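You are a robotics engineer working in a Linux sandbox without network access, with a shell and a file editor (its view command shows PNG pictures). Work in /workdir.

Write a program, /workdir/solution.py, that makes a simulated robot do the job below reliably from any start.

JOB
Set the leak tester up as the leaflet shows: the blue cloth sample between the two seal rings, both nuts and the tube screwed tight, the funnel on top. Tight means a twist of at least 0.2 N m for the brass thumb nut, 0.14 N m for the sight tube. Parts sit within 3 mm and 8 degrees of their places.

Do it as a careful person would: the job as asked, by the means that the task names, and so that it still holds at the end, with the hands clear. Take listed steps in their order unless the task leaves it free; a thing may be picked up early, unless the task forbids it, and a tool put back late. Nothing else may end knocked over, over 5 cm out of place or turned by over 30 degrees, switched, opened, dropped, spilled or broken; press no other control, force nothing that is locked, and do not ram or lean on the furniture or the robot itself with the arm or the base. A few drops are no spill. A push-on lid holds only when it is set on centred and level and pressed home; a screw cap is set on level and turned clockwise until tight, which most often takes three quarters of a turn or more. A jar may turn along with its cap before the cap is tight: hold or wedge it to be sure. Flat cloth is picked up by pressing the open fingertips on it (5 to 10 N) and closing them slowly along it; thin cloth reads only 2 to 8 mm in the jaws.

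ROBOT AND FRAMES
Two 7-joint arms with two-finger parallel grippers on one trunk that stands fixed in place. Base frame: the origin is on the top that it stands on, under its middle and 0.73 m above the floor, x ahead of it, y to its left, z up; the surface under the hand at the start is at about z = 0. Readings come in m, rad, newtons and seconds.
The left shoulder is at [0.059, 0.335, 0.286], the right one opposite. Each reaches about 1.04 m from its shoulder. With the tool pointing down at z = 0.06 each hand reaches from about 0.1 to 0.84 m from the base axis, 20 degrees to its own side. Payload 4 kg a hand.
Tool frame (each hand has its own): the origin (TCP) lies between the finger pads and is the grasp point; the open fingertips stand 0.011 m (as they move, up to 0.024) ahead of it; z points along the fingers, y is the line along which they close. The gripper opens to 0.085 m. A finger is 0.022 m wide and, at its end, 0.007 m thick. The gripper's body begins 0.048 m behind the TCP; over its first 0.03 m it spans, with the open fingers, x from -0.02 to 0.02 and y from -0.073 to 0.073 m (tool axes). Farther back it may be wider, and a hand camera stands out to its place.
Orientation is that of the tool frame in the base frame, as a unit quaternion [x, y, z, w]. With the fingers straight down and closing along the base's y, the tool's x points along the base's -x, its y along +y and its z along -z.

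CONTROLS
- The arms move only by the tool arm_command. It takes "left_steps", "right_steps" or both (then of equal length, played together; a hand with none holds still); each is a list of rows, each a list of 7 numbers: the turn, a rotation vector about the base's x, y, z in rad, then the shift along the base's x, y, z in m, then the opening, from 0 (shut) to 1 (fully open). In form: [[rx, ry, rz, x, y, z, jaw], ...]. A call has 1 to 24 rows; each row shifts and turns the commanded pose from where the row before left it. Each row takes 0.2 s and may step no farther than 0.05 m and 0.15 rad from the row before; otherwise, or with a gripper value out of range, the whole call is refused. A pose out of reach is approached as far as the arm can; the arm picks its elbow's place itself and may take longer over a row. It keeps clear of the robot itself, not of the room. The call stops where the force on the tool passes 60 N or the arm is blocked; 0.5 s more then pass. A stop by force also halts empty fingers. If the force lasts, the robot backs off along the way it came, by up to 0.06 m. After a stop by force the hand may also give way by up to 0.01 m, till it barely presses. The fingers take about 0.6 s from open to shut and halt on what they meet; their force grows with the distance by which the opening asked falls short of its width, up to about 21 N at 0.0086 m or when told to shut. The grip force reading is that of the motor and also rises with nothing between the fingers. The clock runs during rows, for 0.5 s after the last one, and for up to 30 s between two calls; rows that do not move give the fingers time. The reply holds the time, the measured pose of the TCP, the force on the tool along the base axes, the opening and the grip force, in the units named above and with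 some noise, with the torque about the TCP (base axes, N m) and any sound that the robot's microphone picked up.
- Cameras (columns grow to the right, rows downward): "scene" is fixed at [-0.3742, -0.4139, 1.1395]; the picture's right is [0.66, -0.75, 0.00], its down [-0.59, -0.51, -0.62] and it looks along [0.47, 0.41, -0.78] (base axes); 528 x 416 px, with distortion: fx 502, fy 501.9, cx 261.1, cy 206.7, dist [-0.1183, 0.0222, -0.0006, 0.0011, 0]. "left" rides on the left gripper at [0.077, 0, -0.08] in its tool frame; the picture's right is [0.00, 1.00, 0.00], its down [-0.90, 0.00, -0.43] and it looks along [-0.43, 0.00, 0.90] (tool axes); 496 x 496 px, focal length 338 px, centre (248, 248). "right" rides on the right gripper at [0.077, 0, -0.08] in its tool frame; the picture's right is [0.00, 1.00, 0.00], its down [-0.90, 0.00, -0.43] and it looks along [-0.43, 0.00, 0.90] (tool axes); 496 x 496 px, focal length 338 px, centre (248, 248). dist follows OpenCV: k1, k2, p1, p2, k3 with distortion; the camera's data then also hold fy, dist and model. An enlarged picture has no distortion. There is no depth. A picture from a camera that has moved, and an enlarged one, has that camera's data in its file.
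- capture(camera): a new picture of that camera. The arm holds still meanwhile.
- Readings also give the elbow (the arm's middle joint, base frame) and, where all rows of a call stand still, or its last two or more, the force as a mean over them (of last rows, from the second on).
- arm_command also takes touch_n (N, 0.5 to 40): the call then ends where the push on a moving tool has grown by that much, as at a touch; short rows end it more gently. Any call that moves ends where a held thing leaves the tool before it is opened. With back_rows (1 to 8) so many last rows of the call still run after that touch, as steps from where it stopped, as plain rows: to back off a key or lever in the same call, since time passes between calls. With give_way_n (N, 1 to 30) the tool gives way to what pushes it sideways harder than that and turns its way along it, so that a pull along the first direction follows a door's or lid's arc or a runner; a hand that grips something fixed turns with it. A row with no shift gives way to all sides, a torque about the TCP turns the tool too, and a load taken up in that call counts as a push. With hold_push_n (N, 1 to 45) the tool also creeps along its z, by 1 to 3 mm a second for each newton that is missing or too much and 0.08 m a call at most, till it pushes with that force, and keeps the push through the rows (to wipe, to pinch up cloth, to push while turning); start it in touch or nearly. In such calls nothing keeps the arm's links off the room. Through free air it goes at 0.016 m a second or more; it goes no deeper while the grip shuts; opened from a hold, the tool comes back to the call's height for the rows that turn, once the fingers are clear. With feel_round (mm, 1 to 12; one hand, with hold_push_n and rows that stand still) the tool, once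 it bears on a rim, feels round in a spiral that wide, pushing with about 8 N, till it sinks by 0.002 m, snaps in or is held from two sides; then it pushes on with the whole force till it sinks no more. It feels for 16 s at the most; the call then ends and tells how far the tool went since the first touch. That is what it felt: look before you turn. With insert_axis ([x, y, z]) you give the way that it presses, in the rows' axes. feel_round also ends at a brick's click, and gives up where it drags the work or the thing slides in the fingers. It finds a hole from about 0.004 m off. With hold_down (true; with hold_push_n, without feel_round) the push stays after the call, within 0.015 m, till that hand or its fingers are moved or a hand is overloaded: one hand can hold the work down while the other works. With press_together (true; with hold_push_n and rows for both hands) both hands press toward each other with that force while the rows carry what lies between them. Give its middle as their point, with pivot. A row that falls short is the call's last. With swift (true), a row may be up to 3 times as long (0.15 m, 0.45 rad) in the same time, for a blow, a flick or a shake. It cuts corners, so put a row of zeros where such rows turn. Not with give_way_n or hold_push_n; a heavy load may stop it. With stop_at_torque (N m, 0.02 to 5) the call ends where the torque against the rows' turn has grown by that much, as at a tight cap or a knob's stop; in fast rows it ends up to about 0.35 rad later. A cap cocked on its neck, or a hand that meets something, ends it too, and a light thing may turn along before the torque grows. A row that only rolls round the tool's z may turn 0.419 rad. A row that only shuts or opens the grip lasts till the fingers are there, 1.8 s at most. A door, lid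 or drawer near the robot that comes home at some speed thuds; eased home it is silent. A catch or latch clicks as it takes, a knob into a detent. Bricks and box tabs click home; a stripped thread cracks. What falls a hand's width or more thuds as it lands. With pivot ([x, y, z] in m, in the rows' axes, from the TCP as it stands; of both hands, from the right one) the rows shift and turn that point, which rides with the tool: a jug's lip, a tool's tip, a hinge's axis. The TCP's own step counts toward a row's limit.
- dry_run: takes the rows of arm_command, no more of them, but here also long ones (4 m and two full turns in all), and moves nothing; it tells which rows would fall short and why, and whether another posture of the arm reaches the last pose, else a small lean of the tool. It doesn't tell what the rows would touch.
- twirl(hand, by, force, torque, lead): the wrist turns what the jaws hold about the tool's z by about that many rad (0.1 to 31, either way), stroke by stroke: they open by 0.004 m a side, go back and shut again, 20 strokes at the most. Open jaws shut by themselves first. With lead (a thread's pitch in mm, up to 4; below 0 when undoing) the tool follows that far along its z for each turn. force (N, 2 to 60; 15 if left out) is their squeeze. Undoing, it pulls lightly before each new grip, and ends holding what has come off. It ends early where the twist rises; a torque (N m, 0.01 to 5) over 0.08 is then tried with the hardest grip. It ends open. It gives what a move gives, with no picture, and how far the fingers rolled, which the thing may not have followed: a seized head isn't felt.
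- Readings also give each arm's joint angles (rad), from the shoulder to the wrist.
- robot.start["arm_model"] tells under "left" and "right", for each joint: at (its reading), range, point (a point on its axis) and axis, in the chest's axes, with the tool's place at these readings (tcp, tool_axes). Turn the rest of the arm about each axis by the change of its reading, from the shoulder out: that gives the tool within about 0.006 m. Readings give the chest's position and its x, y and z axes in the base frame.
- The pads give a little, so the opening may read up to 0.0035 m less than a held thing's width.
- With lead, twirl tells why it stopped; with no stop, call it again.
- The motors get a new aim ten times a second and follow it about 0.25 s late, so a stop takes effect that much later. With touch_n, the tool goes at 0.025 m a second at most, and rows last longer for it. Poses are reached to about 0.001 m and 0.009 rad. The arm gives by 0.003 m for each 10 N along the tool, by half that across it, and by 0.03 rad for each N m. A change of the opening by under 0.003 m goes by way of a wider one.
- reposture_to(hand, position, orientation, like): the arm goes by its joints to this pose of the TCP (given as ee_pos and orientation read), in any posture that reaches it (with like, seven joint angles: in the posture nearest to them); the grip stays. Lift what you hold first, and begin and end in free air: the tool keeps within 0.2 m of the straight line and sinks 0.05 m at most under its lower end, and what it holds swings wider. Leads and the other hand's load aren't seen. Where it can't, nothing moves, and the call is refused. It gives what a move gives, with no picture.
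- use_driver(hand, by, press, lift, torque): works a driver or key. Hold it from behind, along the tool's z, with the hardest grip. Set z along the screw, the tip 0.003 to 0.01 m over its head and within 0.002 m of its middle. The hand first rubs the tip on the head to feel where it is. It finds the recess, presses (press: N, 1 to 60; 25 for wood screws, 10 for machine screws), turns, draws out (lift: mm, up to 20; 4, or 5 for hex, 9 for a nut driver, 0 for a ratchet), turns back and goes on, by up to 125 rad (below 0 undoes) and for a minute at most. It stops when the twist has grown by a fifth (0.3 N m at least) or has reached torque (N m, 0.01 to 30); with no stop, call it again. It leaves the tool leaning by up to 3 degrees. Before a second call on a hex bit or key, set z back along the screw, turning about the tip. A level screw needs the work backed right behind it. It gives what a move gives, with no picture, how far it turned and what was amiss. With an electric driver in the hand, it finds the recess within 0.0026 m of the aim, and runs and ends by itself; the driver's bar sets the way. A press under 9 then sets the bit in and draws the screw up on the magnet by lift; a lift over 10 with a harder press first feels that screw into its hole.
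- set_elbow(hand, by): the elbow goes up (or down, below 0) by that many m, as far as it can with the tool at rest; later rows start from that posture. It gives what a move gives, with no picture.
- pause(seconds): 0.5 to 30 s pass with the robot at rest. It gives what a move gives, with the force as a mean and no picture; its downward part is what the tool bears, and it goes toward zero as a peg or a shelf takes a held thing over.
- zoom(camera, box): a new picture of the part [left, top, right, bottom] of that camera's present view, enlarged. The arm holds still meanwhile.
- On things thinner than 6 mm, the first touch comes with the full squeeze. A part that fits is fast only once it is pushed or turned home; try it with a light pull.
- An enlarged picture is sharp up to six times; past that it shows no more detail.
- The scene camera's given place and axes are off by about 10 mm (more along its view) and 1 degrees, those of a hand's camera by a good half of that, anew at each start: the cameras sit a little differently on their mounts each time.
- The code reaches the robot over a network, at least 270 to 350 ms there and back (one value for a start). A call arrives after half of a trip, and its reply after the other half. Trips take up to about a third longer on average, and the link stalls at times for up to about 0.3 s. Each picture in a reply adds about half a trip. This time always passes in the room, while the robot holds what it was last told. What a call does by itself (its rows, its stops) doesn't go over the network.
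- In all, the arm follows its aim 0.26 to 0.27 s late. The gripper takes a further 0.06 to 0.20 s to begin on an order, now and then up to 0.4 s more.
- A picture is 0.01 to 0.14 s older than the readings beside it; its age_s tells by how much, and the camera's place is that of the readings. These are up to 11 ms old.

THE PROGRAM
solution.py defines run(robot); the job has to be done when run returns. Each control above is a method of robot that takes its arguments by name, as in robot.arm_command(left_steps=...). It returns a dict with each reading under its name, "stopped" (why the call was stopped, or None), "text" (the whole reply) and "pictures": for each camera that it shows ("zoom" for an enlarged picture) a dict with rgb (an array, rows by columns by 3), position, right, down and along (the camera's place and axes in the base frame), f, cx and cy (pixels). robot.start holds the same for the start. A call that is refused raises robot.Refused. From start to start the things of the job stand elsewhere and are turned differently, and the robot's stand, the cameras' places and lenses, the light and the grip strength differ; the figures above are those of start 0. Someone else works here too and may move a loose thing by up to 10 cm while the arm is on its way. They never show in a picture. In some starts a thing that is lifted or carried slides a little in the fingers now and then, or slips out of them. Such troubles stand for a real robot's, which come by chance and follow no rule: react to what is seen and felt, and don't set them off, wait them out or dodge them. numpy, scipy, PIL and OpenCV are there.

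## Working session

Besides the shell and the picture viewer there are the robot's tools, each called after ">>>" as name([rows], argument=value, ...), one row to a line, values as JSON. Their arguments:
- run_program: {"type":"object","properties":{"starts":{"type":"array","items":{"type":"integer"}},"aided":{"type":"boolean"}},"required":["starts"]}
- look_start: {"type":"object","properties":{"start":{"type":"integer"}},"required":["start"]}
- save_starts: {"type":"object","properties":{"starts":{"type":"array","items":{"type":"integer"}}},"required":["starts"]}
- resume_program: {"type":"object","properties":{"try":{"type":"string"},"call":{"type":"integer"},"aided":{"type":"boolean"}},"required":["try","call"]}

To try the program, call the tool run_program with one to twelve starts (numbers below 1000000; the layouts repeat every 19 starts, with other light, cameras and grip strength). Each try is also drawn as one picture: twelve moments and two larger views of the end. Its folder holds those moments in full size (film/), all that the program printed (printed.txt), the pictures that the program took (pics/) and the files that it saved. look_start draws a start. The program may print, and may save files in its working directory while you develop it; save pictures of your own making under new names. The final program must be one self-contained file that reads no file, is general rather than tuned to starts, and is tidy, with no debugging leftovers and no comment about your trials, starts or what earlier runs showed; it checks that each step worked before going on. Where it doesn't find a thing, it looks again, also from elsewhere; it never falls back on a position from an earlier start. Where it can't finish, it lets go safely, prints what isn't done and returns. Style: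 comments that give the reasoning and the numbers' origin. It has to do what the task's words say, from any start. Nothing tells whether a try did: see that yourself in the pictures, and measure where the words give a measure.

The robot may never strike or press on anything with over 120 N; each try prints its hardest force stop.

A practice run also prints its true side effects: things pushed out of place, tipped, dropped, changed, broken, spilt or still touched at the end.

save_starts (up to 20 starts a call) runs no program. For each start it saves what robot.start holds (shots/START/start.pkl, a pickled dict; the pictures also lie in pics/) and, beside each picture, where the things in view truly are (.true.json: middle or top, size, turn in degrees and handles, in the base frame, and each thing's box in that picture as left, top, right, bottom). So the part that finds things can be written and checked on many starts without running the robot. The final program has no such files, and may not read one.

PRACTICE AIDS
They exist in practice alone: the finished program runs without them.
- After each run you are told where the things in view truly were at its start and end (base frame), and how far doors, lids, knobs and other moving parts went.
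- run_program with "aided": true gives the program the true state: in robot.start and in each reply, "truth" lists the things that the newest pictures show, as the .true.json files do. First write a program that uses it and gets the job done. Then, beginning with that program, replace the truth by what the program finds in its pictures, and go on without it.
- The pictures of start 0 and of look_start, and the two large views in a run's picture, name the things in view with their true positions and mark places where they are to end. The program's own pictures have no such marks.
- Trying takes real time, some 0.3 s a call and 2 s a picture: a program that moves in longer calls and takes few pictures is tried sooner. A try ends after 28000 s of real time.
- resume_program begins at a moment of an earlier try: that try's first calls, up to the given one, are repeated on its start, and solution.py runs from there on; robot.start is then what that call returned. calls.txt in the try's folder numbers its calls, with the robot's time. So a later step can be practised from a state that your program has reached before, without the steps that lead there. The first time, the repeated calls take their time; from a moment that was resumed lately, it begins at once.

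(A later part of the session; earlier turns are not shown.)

```bash
cd /workdir && ls -la . src dev && wc -l src/*.py
```

```text
.:
total 116
drwxr-xr-x 10 agent agent  4096 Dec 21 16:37 .
drwxr-xr-x 22 root  root   4096 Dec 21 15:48 ..
-rw-r--r--  1 agent agent   302 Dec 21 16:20 build.py
drwxr-xr-x  2 agent agent  4096 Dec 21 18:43 dev
-rwxr-xr-x  1 agent agent   173 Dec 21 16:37 mk.sh
drwxr-xr-x  2 agent agent  4096 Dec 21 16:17 old
drwxr-xr-x  2 agent agent  4096 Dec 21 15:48 pics
drwxr-xr-x 33 agent agent  4096 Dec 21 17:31 runs
-rw-r--r--  1 agent agent   575 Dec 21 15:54 sheet.py
drwxr-xr-x 21 agent agent  4096 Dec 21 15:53 shots
-rw-r--r--  1 agent agent 56168 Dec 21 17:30 solution.py
drwxr-xr-x  2 agent agent  4096 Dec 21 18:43 src
drwxr-xr-x  3 agent agent  4096 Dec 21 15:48 start0
-rw-r--r--  1 agent agent   795 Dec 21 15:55 tab.py
drwxr-xr-x  2 agent agent  4096 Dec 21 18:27 v

dev:
total 156
drwxr-xr-x  2 agent agent 4096 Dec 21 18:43 .
drwxr-xr-x 10 agent agent 4096 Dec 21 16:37 ..
-rw-r--r--  1 agent agent 1916 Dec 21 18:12 c1.py
-rw-r--r--  1 agent agent  942 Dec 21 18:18 c2.py
-rw-r--r--  1 agent agent 1921 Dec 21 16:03 cal1.py
-rw-r--r--  1 agent agent 2127 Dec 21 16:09 cal2.py
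-rw-r--r--  1 agent agent 1614 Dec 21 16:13 d2.py
-rw-r--r--  1 agent agent 2314 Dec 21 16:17 d3.py
-rw-r--r--  1 agent agent  878 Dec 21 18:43 devlog.py
-rw-r--r--  1 agent agent 3253 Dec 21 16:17 dims.py
-rw-r--r--  1 agent agent 1298 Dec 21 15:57 e1.py
-rw-r--r--  1 agent agent 2334 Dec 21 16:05 e2.py
-rw-r--r--  1 agent agent 1057 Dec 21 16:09 e3.py
-rw-r--r--  1 agent agent 1814 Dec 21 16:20 e4.py
-rw-r--r--  1 agent agent 1589 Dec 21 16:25 e5.py
-rw-r--r--  1 agent agent 3700 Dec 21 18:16 f0.py
-rw-r--r--  1 agent agent 1900 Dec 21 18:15 f1.py
-rw-r--r--  1 agent agent  742 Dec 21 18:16 f2.py
-rw-r--r--  1 agent agent 1332 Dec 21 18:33 f3.py
-rw-r--r--  1 agent agent 1629 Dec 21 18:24 f4.py
-rw-r--r--  1 agent agent 1634 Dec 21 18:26 f5.py
-rw-r--r--  1 agent agent 1170 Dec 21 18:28 k1.py
-rw-r--r--  1 agent agent  774 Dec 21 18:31 k2.py
-rw-r--r--  1 agent agent 1573 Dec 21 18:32 k3.py
-rw-r--r--  1 agent agent 2178 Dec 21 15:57 lib0.py
-rw-r--r--  1 agent agent  288 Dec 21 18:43 main.py
-rw-r--r--  1 agent agent 1880 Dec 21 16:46 off.py
-rw-r--r--  1 agent agent 2515 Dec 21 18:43 p1.py
-rw-r--r--  1 agent agent 3887 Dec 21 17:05 r1.py
-rw-r--r--  1 agent agent 1278 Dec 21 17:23 sv.py
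-rw-r--r--  1 agent agent 1114 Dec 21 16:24 t1.py
-rw-r--r--  1 agent agent  218 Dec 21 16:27 t2.py
-rw-r--r--  1 agent agent 3466 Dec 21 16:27 t3.py
-rw-r--r--  1 agent agent 1273 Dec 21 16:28 t4.py
-rw-r--r--  1 agent agent  611 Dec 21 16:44 t5.py
-rw-r--r--  1 agent agent 1105 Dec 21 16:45 t6.py
-rw-r--r--  1 agent agent  656 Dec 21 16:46 t7.py
-rw-r--r--  1 agent agent  284 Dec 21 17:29 v1.py
-rw-r--r--  1 agent agent  379 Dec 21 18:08 v2.py

src:
total 96
drwxr-xr-x  2 agent agent  4096 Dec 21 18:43 .
drwxr-xr-x 10 agent agent  4096 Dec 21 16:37 ..
-rw-r--r--  1 agent agent  7048 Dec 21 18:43 a_geom.py
-rw-r--r--  1 agent agent  5802 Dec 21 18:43 b_parts.py
-rw-r--r--  1 agent agent  9276 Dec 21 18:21 c_vision.py
-rw-r--r--  1 agent agent 11572 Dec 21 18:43 d_find.py
-rw-r--r--  1 agent agent  9479 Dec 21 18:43 e_arm.py
-rw-r--r--  1 agent agent  8196 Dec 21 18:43 f_plan.py
-rw-r--r--  1 agent agent 24266 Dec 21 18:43 g_job.py
  190 src/a_geom.py
   96 src/b_parts.py
  190 src/c_vision.py
  225 src/d_find.py
  188 src/e_arm.py
  159 src/f_plan.py
  491 src/g_job.py
 1539 total
```

```bash
cd /workdir && cat src/a_geom.py src/b_parts.py
```

```text
import collections
import functools
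import itertools
import math
import typing

import cv2
import numpy as np
from scipy.spatial import cKDTree
from scipy.spatial.transform import Rotation

MM = 0.001
X, Y, Z = np.eye(3)


# ---------------------------------------------------------------- geometry

def turn(vector):
    return Rotation.from_rotvec(vector).as_matrix()


def turn_of(R):
    return Rotation.from_matrix(R).as_rotvec()


def length(v):
    return float(np.linalg.norm(v))


def unit(v):
    return v / np.maximum(np.linalg.norm(v, axis=-1, keepdims=True), 1e-12)


def wrap(angle):
    return (angle + math.pi) % (2 * math.pi) - math.pi


def heading(angle):
    return np.array([math.cos(angle), math.sin(angle), 0.0])


def bearing(v):
    return math.atan2(v[1], v[0])


def swing(a, b):
    """The smallest rotation that takes the direction a to b."""
    axis = np.cross(a, b)
    return turn(unit(axis if length(axis) > 1e-9 else X) * math.atan2(length(axis), a @ b))


class Pose:
    """A frame: origin p, axes in the columns of R."""

    def __init__(self, p=(0, 0, 0), R=np.eye(3)):
        self.p, self.R = np.array(p, float), np.array(R, float)

    def __mul__(self, other):
        return Pose(self.p + self.R @ other.p, self.R @ other.R)

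    def __call__(self, points):
        return np.asarray(points) @ self.R.T + self.p

    def local(self, points):
        return (np.asarray(points) - self.p) @ self.R

    def inverse(self):
        return Pose(-self.R.T @ self.p, self.R.T)

    def moved(self, shift, rotation=(0, 0, 0)):
        return Pose(self.p + shift, turn(rotation) @ self.R)

    @property
    def axis(self):
        return self.R[:, 2]

    @property
    def yaw(self):
        return bearing(self.R[:, 0])


def level(x, y, z=0.0, yaw=0.0):
    return Pose((x, y, z), turn(Z * yaw))


class Shape:
    """A solid, given in mm: rounds and bores (x, y, z0, z1, r0, r1) and boxes (x0, x1, y0, y1, z0, z1).

    Above the height clear_from it is transparent. Its colour is taken within the box patch, else all over.
    """

    def __init__(self, rounds=(), bores=(), boxes=(), clear_from=1000, patch=None):
        self.rounds, self.bores, self.boxes = (np.reshape(a, (-1, 6)) * MM for a in (rounds, bores, boxes))
        self.clear_from = clear_from * MM
        spans = [(x - max(r), x + max(r), y - max(r), y + max(r), z0, z1) for x, y, z0, z1, *r in self.rounds]
        spans = np.array(spans + list(self.boxes))
        self.low, self.high = spans[:, ::2].min(0), spans[:, 1::2].max(0)
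        self.middle, self.size = (self.low + self.high) / 2, length(self.high - self.low)
        self.patch = np.reshape(patch, (3, 2)).T * MM if patch else (self.low, self.high)

    def holds(self, P):
        """Which points lie inside, by 0.1 mm or more so that grazing rays pass."""
        x, y, z = np.moveaxis(P, -1, 0)

        def in_round(cx, cy, z0, z1, r0, r1, more):
            r = r0 + (r1 - r0) * (z - z0) / (z1 - z0) + more
            return (z > z0 - more) & (z < z1 + more) & ((x - cx) ** 2 + (y - cy) ** 2 < r * r)

        inside = np.zeros(x.shape, bool)
        for part in self.rounds:
            inside |= in_round(*part, -0.1 * MM)
        for box in self.boxes:
            inside |= ((P > box[::2] + 0.1 * MM) & (P < box[1::2] - 0.1 * MM)).all(-1)
        for part in self.bores:
            inside &= ~in_round(*part, 0.1 * MM)
        return inside

    def hides(self, P, eye):
        """Which points this solid hides from the eye (all in its own frame)."""
        ray = unit(eye - P) + 1e-12
        a, b = (self.low - P) / ray, (self.high - P) / ray
        near = np.maximum(np.minimum(a, b).max(1), 0.5 * MM)
        far = np.minimum(np.maximum(a, b).min(1), np.linalg.norm(eye - P, axis=1))
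        hidden = far > near
        steps = near[hidden, None] + (far - near)[hidden, None] * np.linspace(0, 1, 40) ** 1.5
        along = P[hidden, None] + ray[hidden, None] * steps[..., None]
        hidden[hidden] = (self.holds(along) & (along[..., 2] < self.clear_from)).any(1)
        return hidden

    def edges(self, eye, step):
        """Points along the edges and silhouettes that the eye sees, and their directions."""
        pieces = []

        def line(a, b):
            a, b = np.array(a), np.array(b)
            n = round(length(b - a) / step)
            pieces.append(np.c_[a + np.outer((np.arange(n) + 0.5) / max(n, 1), b - a), np.tile(unit(b - a), (n, 1))])

        rims = {(x, y, z, r) for x, y, z0, z1, r0, r1 in [*self.rounds, *self.bores] for z, r in ((z0, r0), (z1, r1))}
        for x, y, z, r in sorted(rims):
            a = np.linspace(0, 2 * np.pi, max(8, int(2 * np.pi * r / step)), endpoint=False)
            pieces.append(np.c_[x + r * np.cos(a), y + r * np.sin(a), z + 0 * a, -np.sin(a), np.cos(a), 0 * a])
        for x, y, z0, z1, r0, r1 in self.rounds:
            d = eye - (x, y, z0)
            grazing = (r0 + (r1 - r0) / (z1 - z0) * d[2]) / max(length(d[:2]), 1e-9)
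            for side in (-1, 1) if abs(grazing) < 1 else ():
                out = heading(bearing(d) + side * math.acos(grazing))
                line(out * r0 + (x, y, z0), out * r1 + (x, y, z1))
        for x0, x1, y0, y1, z0, z1 in self.boxes:
            corners = [(x0, y0), (x1, y0), (x1, y1), (x0, y1)]
            for i, z in itertools.product(range(4), {z0, z1}):
                line((*corners[i], z), (*corners[i - 1], z))
        found = np.vstack(pieces)
        found = found[~self.hides(found[:, :3], eye)]
        return found[:, :3], found[:, 3:]

    def skin(self):
        """Points some 5 mm apart on the surface, for clearances."""
        def spread(a, b):
            return np.linspace(a, b, 1 + math.ceil((b - a) / (5 * MM)))

        points = []
        for x, y, z0, z1, r0, r1 in self.rounds:
            for z in spread(z0, z1):
                r = np.interp(z, (z0, z1), (r0, r1))
                points += [heading(a / r) * r + (x, y, z) for a in spread(0, 2 * np.pi * r)]
        for x0, x1, y0, y1, z0, z1 in self.boxes:
            points += itertools.product(spread(x0, x1), spread(y0, y1), {z0, z1})
        return np.array(points)

    def filling(self):
        """Some 300 points spread through the solid."""
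        points = np.random.default_rng(0).uniform(*self.patch, (5000, 3))
        return points[self.holds(points)][:300]

    def distance(self, P):
        """From the boxes to the nearest of the points; below 0 where one lies inside."""
        out = np.maximum(self.boxes[:, ::2] - P[:, None], P[:, None] - self.boxes[:, 1::2])
        return (np.linalg.norm(np.maximum(out, 0), axis=2) + np.minimum(out.max(2), 0)).min(initial=1.0)

    def corners(self):
        return np.array([c for b in self.boxes for c in itertools.product(b[:2], b[2:4], b[4:])])

    def crate(self):
        """The box round it."""
        return Shape(boxes=[np.c_[self.low, self.high].ravel() / MM])


# ---------------------------------------------------------------- the things

# All sizes (mm) are measured in enlarged pictures. A part's origin is the middle of its underside.
STUD = 60   # from the base's middle to each stud
HOLES = [(s * STUD, 0, 0, 9, 3.85, 3.85) for s in (-1, 1)]
SHAPES = {
    'base': Shape(boxes=[(-95, 95, -55, 55, 4.8, 14.4)],
                  rounds=[(0, 0, 15, 20.4, 24.9, 24.9)]
                  + [(s * STUD, 0, *r) for s in (-1, 1) for r in ((15, 96, 3, 3), (96, 98, 3, 1.9))],
                  bores=[(0, 0, 15, 20.4, 21.9, 21.9)]),
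    'drip cup': Shape(rounds=[(0, 0, 0, 26, 19.9, 20.5)], bores=[(0, 0, 3, 26, 17, 17.5)]),
    'spacer post': Shape(rounds=[(0, 0, 0, 39.8, 8.95, 8.95)], bores=[(0, 0, 0, 39.8, 3.85, 3.85)]),
    'pinned plate': Shape(boxes=[(-75, 75, -28, 28, 0, 8.8)], bores=HOLES + [(0, 0, 0, 9, 16.1, 16.1)],
                          rounds=[(a * 17.7, b * 17.7, 9, 21, 2, 2) for a in (-1, 1) for b in (-1, 1)]),
    'seal ring': Shape(rounds=[(0, 0, 0.6, 4.5, 22, 22)], bores=[(0, 0, 0.6, 4.5, 15, 15)]),
    'sample hoop': Shape(rounds=[(0, 0, 0.6, 4.6, 22, 22)], bores=[(0, 0, 4.6 - 0.01, 4.6, 19.15, 19.15)]),
    'socket plate': Shape(boxes=[(-75, 75, -28, 28, 0.3, 8.7)], rounds=[(0, 0, 9, 20.5, 19.9, 19.9)],
                          bores=HOLES + [(0, 0, 9, 20.5, 15.6, 15.6), (0, 0, 0, 9, 12.4, 12.4)]),
    'thumb nut': Shape(rounds=[(0, 0, 4.2, 13.9, 13.3, 13.3), (0, 0, 0, 4.2, 8, 8)], bores=[(0, 0, 0, 14, 3.4, 3.4)]),
    'sight tube': Shape(rounds=[(0, 0, 0, 20, 15, 15), (0, 0, 20, 140, 15, 15)], clear_from=20,
                        bores=[(0, 0, 0, 20, 12, 12), (0, 0, 20, 140, 12, 12)]),
    'funnel': Shape(rounds=[(0, 0, 0.3, 16, 10.8, 10.8), (0, 0, 16, 34.5, 16.6, 28), (0, 0, 34.5, 44, 28, 28)],
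                    bores=[(0, 0, 34.5, 44, 25.5, 25.5), (0, 0, 18.5, 34.5, 7.8, 25.5)]),
    # With the tube's peg, the funnel's holder and three pedestals.
    'parts board': Shape(boxes=[(-105, 105, -72.4, 72.4, 0, 8)], bores=[(45, 37.5, 12, 28, 12, 12)],
                         rounds=[(-45, 37.5, 8, 22.5, 10.6, 10.6), (45, 37.5, 8, 28, 15.7, 15.7)]
                         + [(x, -36.5, 8, 16, 19, 19) for x in (-70, 0, 70)]),
    # In the plane of the sheet: the card, and the printed panel "from above" with funnel and nuts.
    'leaflet': Shape(boxes=[(-210, 210, 6, 307, -2, 0), (61, 179, 17.5, 86, 0, 0)], patch=(108, 132, 39, 63, -2, 0),
                     rounds=[(x, 51, 0, 0.01, r, r) for x, r in ((82.5, 8.5), (120, 17.5), (157.5, 8.5))]),
    # The robot's own fixed parts, taken generously.
    'column': Shape(rounds=[(0, 0, 0, 360, 50, 50)]),
}


class Look(typing.NamedTuple):
    tint: tuple         # see View.tints
    match: float        # how well its outline matches a picture of it as a rule; less for steel and glass
    tilts: tuple = (0,)     # in degrees: the ways in which it can rest


LOOKS = {
    'leaflet': Look((-0.8, 0.67, -0.6), 0.75),
    'base': Look((-0.7, 0, 0), 0.75),
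    'parts board': Look((-0.5, 0.25, -0.3), 0.65),
    'pinned plate': Look((0.3, 0.03, -0.08), 0.72),
    'socket plate': Look((-0.4, 0, 0), 0.72),
    'funnel': Look((-0.75, 0.7, -0.9), 0.65, (0, 63, 180)),
    'sample hoop': Look((-0.7, -0.1, 0.7), 0.8),
    'seal ring': Look((-1.15, 0.07, -0.07), 0.86),
    'thumb nut': Look((-0.3, 0.23, -0.9), 0.7, (0, 90, 180)),
    'sight tube': Look((-0.3, -0.08, 0), 0.6, (0, 90)),
    'drip cup': Look((-0.1, 0, -0.05), 0.78, (0, 90, 180)),
    'spacer post': Look((0, -0.07, 0), 0.6, (0, 90)),
}
SAME_BOTH_WAYS = 'base', 'pinned plate', 'socket plate', 'spacer post'
TINT_RANGE = 0.5, 0.25, 0.4     # what light and camera can change
# The heights of the level tops on which another thing can lie.
TOPS = {'parts board': (8, 12, 16), 'base': (15,), 'pinned plate': (9,), 'socket plate': (9,)}
# Per part (mm): its width between the pads, the heights between which it is that wide, and the height of the
# fingertips. They stay above its underside, so that the part and not the fingers meets its seat.
GRIPS = {
    'drip cup': (40.8, 0, 26, 12), 'spacer post': (18, 0, 40, 22), 'pinned plate': (56, 0, 9, 1.5),
    'socket plate': (56, 0, 9, 1.5), 'seal ring': (44, 0, 5, 0.5), 'sample hoop': (44, 0, 5, 0.5),
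    'thumb nut': (26.6, 4, 14, 4.5), 'sight tube': (30, 0, 140, 105), 'funnel': (56, 34, 44, 33),
}
SHEET = turn(X * math.radians(60))      # the leaflet leans back by 30 degrees
LEAFLET_DEPTH = 0.195                   # from its front edge to its prop's foot; the wall is behind that


def fingertip(gap):
    """How far the fingertips stand ahead of the TCP at an opening (felt on the table)."""
    return float(np.interp(gap, (0, 0.025, 0.0424, 0.059, 0.072, 0.0853), (24, 23.8, 22.3, 19.1, 15.7, 11))) * MM


@functools.lru_cache(maxsize=None)
def hand_shape(gap_mm):
    """The hand in its tool frame, as one hand's camera shows the other."""
    w, tip = gap_mm / 2, fingertip(gap_mm * MM) / MM
    boxes = [(-20, 20, -73, 73, -102, -48),     # knuckles
             (-38, 38, -38, 38, -340, -100),    # palm and wrist
             (38, 96, -15, 15, -126, -82),      # camera on its stalk
             (-58, -26, -18, 18, -120, -84),    # the block opposite
             (28, 74, -50, 50, -166, -138)]     # the wrist's sensor bar
    for half, inner, outer, top, end in ((11, 0, 8, 10, 0), (11, 0, 14, 40, 10), (18, 0, 34, 72, 40)):
        boxes += [(-half, half, *sorted((s * (w + inner), s * (w + outer))), tip - top, tip - end) for s in (-1, 1)]
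    return Shape(boxes=boxes)


@functools.lru_cache(maxsize=None)
def fingers_shape(gap_mm):
    """What of the hand its own camera sees, 1 mm larger all round."""
    boxes = hand_shape(gap_mm).boxes[[0, 5, 6, 7, 8, 9, 10]] / MM
    return Shape(boxes=boxes + np.tile((-1, 1), 3))
```

```bash
cd /workdir && cat src/e_arm.py src/f_plan.py
```

```text
# ---------------------------------------------------------------- the arms

FULL_GAP = 0.085
EMPTY = 0.008       # no part is as thin as this between the pads
DOWN = np.diag([1.0, -1.0, -1.0])       # tool axes: fingers down, camera toward +x


class Trouble(Exception):
    """A step did not go as planned."""


def tool_axes(camera_side, lean=0.0):
    """Fingers down with the camera toward that bearing; lean tips the fingers that way too."""
    return turn(Z * camera_side) @ turn(Y * -lean) @ DOWN


class Arm:
    def __init__(self, robot, side):
        self.robot, self.side = robot, side
        start, model = robot.start, robot.start['arm_model'][side]
        joints = Pose(start['chest position'], np.transpose(start['chest axes']))([*model['point'], model['tcp']])
        self.shoulder = joints[1]
        self.upper_arm, self.forearm, self.hand = (length(joints[i + 2] - joints[i]) for i in (1, 3, 5))
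        self.roll_sense = np.sign(np.dot(model['axis'][6], model['tool_axes'][2]))
        # The wrist's distance from the shoulder, with the elbow 0.1 rad short of its limit or bent by 0.35 rad.
        self.nearest, self.farthest = (length(self.upper_arm * X + self.forearm * heading(bend))
                                       for bend in (model['range'][3][1] - 0.1, 0.35))
        self.outward = np.sign(self.shoulder[1])
        self.mount = np.zeros(6)
        self.jaw = 1.0
        self.parked = False
        self.failures = []
        self.read(start)

    def read(self, reply):
        def reading(name):
            return reply[f'{self.side}_{name}']

        self.pose = Pose(reading('ee_pos'), Rotation.from_quat(reading('orientation')).as_matrix())
        self.gap, self.joints, self.elbow = reading('finger_gap'), reading('joint angles'), np.array(reading('elbow'))
        self.force, self.moment = np.array(reading('contact_force')), np.array(reading('moment'))
        self.stopped, self.text = reply['stopped'], reply['text']

    # -- kinematics, for the posture with the elbow up

    def wrist(self, pose):
        return pose.p - self.hand * pose.axis - self.shoulder

    def twist(self, pose):
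        """About the last joint's angle: 0 with the camera facing away from the shoulder."""
        return wrap(bearing(self.wrist(pose)) - bearing(swing(pose.axis, -Z) @ pose.R[:, 0]))

    def strain(self, pose):
        """How awkward a pose is: about 0 to 1, infinite where the joints won't allow it."""
        wrist = self.wrist(pose)
        span, twist = length(wrist), abs(self.twist(pose))
        if not self.nearest < span < self.farthest or twist > 2.55:
            return math.inf
        out = wrist / span
        along = (self.upper_arm ** 2 - self.forearm ** 2 + span ** 2) / (2 * span)
        elbow = out * along + unit(Z - out * out[2]) * math.sqrt(self.upper_arm ** 2 - along ** 2)
        if math.acos(min(1, unit(wrist - elbow) @ pose.axis)) > 1.9:   # the wrist bends by 2.04 at most
            return math.inf
        sideways = pose.axis @ unit(np.cross(Z, wrist))
        margin = min(span - self.nearest, self.farthest - span)
        return (twist / 2.55) ** 4 + 0.1 * twist + abs(sideways) + max(0, 0.5 - margin / 0.05)

    def misgivings(self, pose):
        """Counts against poses like those at which something went wrong, so that the next try differs."""
        return sum(0.8 for bad in self.failures
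                   if length((bad.p - pose.p)[:2]) < 0.02 and length(turn_of(bad.R @ pose.R.T)) < 0.4)

    def posed(self, azimuth, radius, height, twist=0.0, pointing=-Z):
        """The pose with the wrist at that azimuth and radius from the shoulder and the TCP at that height."""
        p = self.shoulder + heading(azimuth) * radius + self.hand * pointing
        return Pose((p[0], p[1], height), swing(-Z, pointing) @ tool_axes(azimuth - twist))

    def route(self, start, goal, height, pull_in):
        """Poses from start to goal: up to height, round the shoulder as the joints would go, and down.

        The wrist stays within its reach, and the hand never turns through its last joint's stop.
        """
        def coordinates(pose):
            wrist = self.wrist(pose)
            azimuth = wrap(bearing(wrist))
            return np.r_[azimuth, length(wrist[:2]), pose.p[2], self.twist(pose), turn(Z * -azimuth) @ pose.axis]

        def pose_at(c):
            pointing = turn(Z * c[0]) @ unit(c[4:])
            rise = c[2] - self.hand * pointing[2] - self.shoulder[2]
            least, most = (math.sqrt(max(span ** 2 - rise ** 2, 0.01)) for span in (self.nearest, self.farthest))
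            return self.posed(c[0], min(max(c[1], least), most), c[2], c[3], pointing)

        a, b = coordinates(start), coordinates(goal)
        if start is self.pose:
            a[3] += 2 * math.pi * round((self.joints[6] * self.roll_sense - a[3]) / (2 * math.pi))
        high_a, high_b = a.copy(), b.copy()
        high_a[2], high_b[2] = max(a[2], height), max(b[2], height)
        middle = (high_a + high_b) / 2
        middle[1] -= pull_in
        poses = [start]
        for c, d in itertools.pairwise((a, high_a, middle, high_b, b)):
            one, other = pose_at(c), pose_at(d)
            n = math.ceil(max(length(other.p - one.p) / 0.03, abs(d[0] - c[0]) * c[1] / 0.03,
                              (abs(d[0] - c[0] - d[3] + c[3]) + length(d[4:] - c[4:])) / 0.12) - 1e-6)
            poses += [pose_at(c + (d - c) * (i + 1) / n) for i in range(n)]
            if n and d is not middle:
                poses.append(poses[-1])     # the arm lags by a row: let it finish a leg before the next
        return poses + [goal]

    def rows(self, poses, jaw=None):
        jaw = self.jaw if jaw is None else jaw
        return [[*map(float, turn_of(b.R @ a.R.T)), *map(float, b.p - a.p), jaw] for a, b in itertools.pairwise(poses)]

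    def can_follow(self, poses):
        """Asks the robot, which also knows its own body and the other arm."""
        some = [poses[i] for i in np.unique(np.linspace(0, len(poses) - 1, 25).round().astype(int))]
        try:
            text = self.robot.dry_run(**{f'{self.side}_steps': self.rows(some)})['text']
            if 'every row is in reach' not in text: dev('DRY', self.side, text[:200])  # DEV
            return 'every row is in reach' in text
        except self.robot.Refused:
            return False

    # -- moves

    def play(self, rows, **options):
        for i in range(0, len(rows), 24):
            self.read(self.robot.arm_command(**{f'{self.side}_steps': rows[i:i + 24]}, **options))
            if self.stopped: dev('STOP', self.stopped[:100])  # DEV
            if self.jaw == 0 and (self.gap < EMPTY or 'left the tool' in (self.stopped or '')):
                raise Trouble('the fingers are empty')
            if self.stopped:
                break

    def still(self, count):
        return [[0.0] * 6 + [self.jaw]] * count

    def follow(self, poses, rest=2, **options):
        fine = [poses[0]]
        for pose in poses[1:]:
            last = fine[-1]
            shift, rotation = pose.p - last.p, turn_of(pose.R @ last.R.T)
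            n = max(1, math.ceil(length(shift) / 0.045), math.ceil(length(rotation) / 0.14))
            fine += [last.moved(shift * (i + 1) / n, rotation * (i + 1) / n) for i in range(n)]
        self.play(self.rows(fine) + self.still(rest), **options)

    def straight(self, goal, step=0.02, rest=1, **options):
        shift, rotation = goal.p - self.pose.p, turn_of(goal.R @ self.pose.R.T)
        n = max(1, math.ceil(length(shift) / step))
        self.follow([self.pose.moved(shift * i / n, rotation * i / n) for i in range(n + 1)], rest, **options)

    def settle(self, goal, across, up, tries=8):
        """Each move ends up to a millimetre off, but the readings tell by how much: correct till it is close."""
        for _ in range(tries):
            shift, rotation = goal.p - self.pose.p, turn_of(goal.R @ self.pose.R.T)
            if length(rotation) < 0.007:
                rotation *= 0
                if length(shift[:2]) < across and abs(shift[2]) < up:
                    return
            self.play([[*map(float, 0.8 * rotation), *map(float, 0.8 * shift), self.jaw]] + self.still(1))

    def open_to(self, gap):
        self.jaw = min(1.0, max(0.0, gap / FULL_GAP))
        self.play(self.still(2))

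    # -- pictures

    def look(self, point=None, half_width=None):
        """A picture of the whole view, or enlarged about a point."""
        if point is None:
            picture = self.robot.capture(camera=self.side)['pictures'][self.side]
        else:
            whole = self.robot.start['pictures'][self.side]
            size = whole['rgb'].shape[0]
            c = (self.pose * CAMERA * Pose(self.mount[:3], turn(self.mount[3:]))).local(point)
            half = min(max(whole['f'] * half_width / c[2], size / 12), size / 2)     # sharp up to six times
            u, v = np.clip(c[:2] / c[2] * whole['f'] + (whole['cx'], whole['cy']), half, size - half)
            box = [int(round(edge)) for edge in (u - half, v - half, u + half, v + half)]
            picture = self.robot.zoom(camera=self.side, box=box)['pictures']['zoom']
        return self.view(picture)

    def view(self, picture):
        view = View(picture, self.pose, self.gap, self.mount)
        LOG.append(dict(picture=picture, side=self.side, pose=(self.pose.p, self.pose.R), gap=self.gap, mount=self.mount.copy(), tag=TAG[0]))  # DEV
        return view


# ---------------------------------------------------------------- planning

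PLAY = 16 * MM          # the jaws open this much wider than the part to take it ...
RELEASE = 8 * MM        # ... and this much to let it go
RISE = 0.055            # the hand comes straight down from this height, and leaves so
PAD = 11 * MM           # half a finger's width
NO_WAY = math.inf, None


def width(name):
    return GRIPS[name][0] * MM


def tilt_of(tool):
    return math.acos(np.clip(-tool.axis[2], -1, 1))


def grip_on(name, lean=0.0, rests=()):
    """The tool's pose in the part's frame: it closes along the part's y and leans about that line.

    It is drawn up till the fingertips clear the floor when the part rests in each of those poses.
    None if that leaves under 3 mm of the part between the pads.
    """
    size, low, high, tips = np.array(GRIPS[name]) * MM
    R, end = tool_axes(0.0, lean), fingertip(size)
    grip = Pose(Z * (tips + PAD) + R[:, 2] * (PAD - end), R)
    if not rests:
        return grip
    corners = [(x, y * gap / 2, fingertip(gap)) for x in (-PAD, PAD) for y in (-1, 1) for gap in (size, size + PLAY + 0.014)]
    for pose in rests:
        floor = min(pose(SHAPES[name].skin)[:, 2].min(), pose.p[2])
        grip = grip.moved(pose.R[2] * max(0, floor + 0.4 * MM - (pose * grip)(corners)[:, 2].min()))
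    x, _, z = grip.local(np.outer(np.arange(low, high, MM), Z)).T
    return grip if ((abs(x) < PAD - MM) & (z < end) & (z > end - 0.035)).sum() >= 3 else None


def spins(name, pose):
    """The poses in which the part looks the same; for a round one, beginning with its y level."""
    if 'plate' in name:
        return [pose, pose * level(0, 0, 0, math.pi)]
    return [pose * level(0, 0, 0, bearing(pose.R[2]) + i * math.pi / 12) for i in range(24)]


def cheapest(options, further):
    """The best of the options (cost, way) once further(way), which is slow to work out, is added."""
    best = NO_WAY
    for cost, way in sorted(options, key=lambda option: option[0]):
        if cost >= best[0]:
            break
        best = min(best, (cost + further(way), way), key=lambda option: option[0])
    return best


class Space:
    """The free space of the bench, with some things left out."""

    def __init__(self, bench, *without):
        self.points = np.vstack([pose(shape.skin) for shape, pose in bench.bodies(*without)])
        self.tree = cKDTree(self.points[:, :2])
        self.front = bench.front()

    def clearance(self, tool, gap, load=None, from_above=False):
        """Between the hand, with a load (shape, pose in the tool's frame), and the things or the wall.

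        To a hand that comes from above, only what reaches higher than its fingertips matters.
        """
        hand = hand_shape(round(gap / MM))
        corners = tool(hand.corners)
        clear = LEAFLET_DEPTH - self.front.local(corners)[:, 1].max() - 0.01 if self.front else 1.0
        points = self.points[self.points[:, 2] > corners[:, 2].min() - 0.3 * MM] if from_above else self.points
        for shape, pose in [(hand, tool)] + ([(load[0].crate, tool * load[1])] if load else []):
            local = pose.local(points)
            near = ((local > shape.low - 0.03) & (local < shape.high + 0.03)).all(1)
            clear = min(clear, shape.distance(local[near]))
        return clear

    def tightness(self, tool, gap):
        """What speaks against bringing the open hand down to this pose; infinite if it would touch."""
        if tool(hand_shape(round(gap / MM)).corners[:40])[:, 2].min() < 0.012:     # camera and body, on a leaning hand
            return math.inf
        clear = min(self.clearance(tool.moved(Z * h), gap, from_above=True) for h in (0, RISE / 2, RISE))
        return math.inf if clear < 1.5 * MM else 3 * max(0, 1 - clear / (12 * MM)) ** 2


def effort(arm, tool):
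    """What speaks against this pose for the arm."""
    return max(arm.strain(tool), arm.strain(tool.moved(Z * RISE))) + arm.misgivings(tool) + tilt_of(tool) ** 2


class Planner:
    """Chooses how to bring a part to its seat.

    Parts go onto the tester with the fingers straight down. A part that no arm can both take and seat
    like that (it lies on its side, or too near one shoulder or too far from the other) is first stood
    on a free spot of the table. One that is upside down is laid on its side before that.
    """

    def __init__(self, bench, arms, thing, seat):
        self.bench, self.arms, self.thing, self.name = bench, arms, thing, thing.name
        self.space = Space(bench, thing)
        grip = grip_on(self.name)
        self.seatings = {arm: cheapest([(effort(arm, pose * grip), pose) for pose in spins(self.name, seat)],
                                       lambda pose: self.space.tightness(pose * grip, width(self.name) + RELEASE))
                         for arm in arms}
        self.takers = [arm for arm in arms if self.seatings[arm][1]]

    def taking(self, arm, lean, *rests):
        """The easiest way to grip the part with that lean: (cost, (the part's pose, grip))."""
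        options = []
        for pose in spins(self.name, self.thing.pose):
            tool = pose * grip_on(self.name, lean)
            if abs(tool.R[2, 1]) < 0.3 and tilt_of(tool) < 1.2 and (grip := grip_on(self.name, lean, (pose, *rests))):
                options.append((effort(arm, pose * grip) + 2 * abs(tool.R[2, 1]), (pose, grip)))
        return cheapest(options, lambda way: self.space.tightness(way[0] * way[1], width(self.name) + PLAY))

    def spots(self):
        """Free places where an arm that can seat the part can take it. Between the things there is table."""
        grid = np.array([(x, y, 0) for x in np.arange(0.1, 0.6, 0.025) for y in np.arange(-0.3, 0.5, 0.025)])
        table = cv2.convexHull(self.space.points[:, :2].astype(np.float32))
        base, grip, spots = self.bench.one('base').pose.p, grip_on(self.name), []
        for p, room in zip(grid, self.space.tree.query(grid[:, :2])[0] - self.thing.shape.high[1]):
            if room > 0.025 and cv2.pointPolygonTest(table, p[:2], True) > 0.03:
                cost = min(effort(arm, level(*p, bearing(p - arm.shoulder)) * grip) for arm in self.takers or self.arms)
                spots.append((cost + 20 * max(0, 0.06 - room) + length(p - base) + length(p - self.thing.pose.p), p))
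        return sorted(spots, key=lambda spot: spot[0])[:40]

    def standing(self, arm, grip, rest):
        """The best free place to leave the part in that pose of rest: (cost, the part's pose)."""
        def tightness(end):
            gap, load = width(self.name) + PLAY, (self.thing.shape, grip.inverse())
            return self.space.tightness(end * grip, gap) if self.space.clearance(end * grip, gap, load) > 0.015 else math.inf

        ends = [(cost, level(*p, i * math.pi / 6) * rest) for cost, p in self.spots for i in range(12)]
        return cheapest([(cost + effort(arm, end * grip), end) for cost, end in ends], tightness)

    def best(self):
        """(cost, (arm, the part's pose, grip, pose of rest on a free spot or None to seat it at once))."""
        options = []
        for arm in self.takers:
            cost, way = self.taking(arm, 0.0)
            if way:
                options.append((cost + self.seatings[arm][0] + 0.3 * arm.parked, (arm, *way, None)))
        direct = cheapest(options, lambda way: 0)
        if direct[0] < 3 or not self.takers:
            return direct
        rests = [resting(self.name, 0)]
        if self.thing.pose.axis[2] < -0.5:
            rests = spins(self.name, resting(self.name, math.radians(LOOKS[self.name].tilts[1])))[::12]
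        options = []
        for arm, lean, rest in itertools.product(self.arms, np.arange(-15, 16) * 0.2, rests):
            tilt = tilt_of(rest * grip_on(self.name, lean))
            cost, way = self.taking(arm, lean, rest) if tilt < 1.2 else NO_WAY
            if way:
                options.append((2 + cost + tilt ** 2, (arm, *way, rest)))
        relay = cheapest(options, lambda way: self.standing(way[0], way[2], way[3])[0] - tilt_of(way[3] * way[2]) ** 2)
        return min(direct, relay, key=lambda option: option[0])
```

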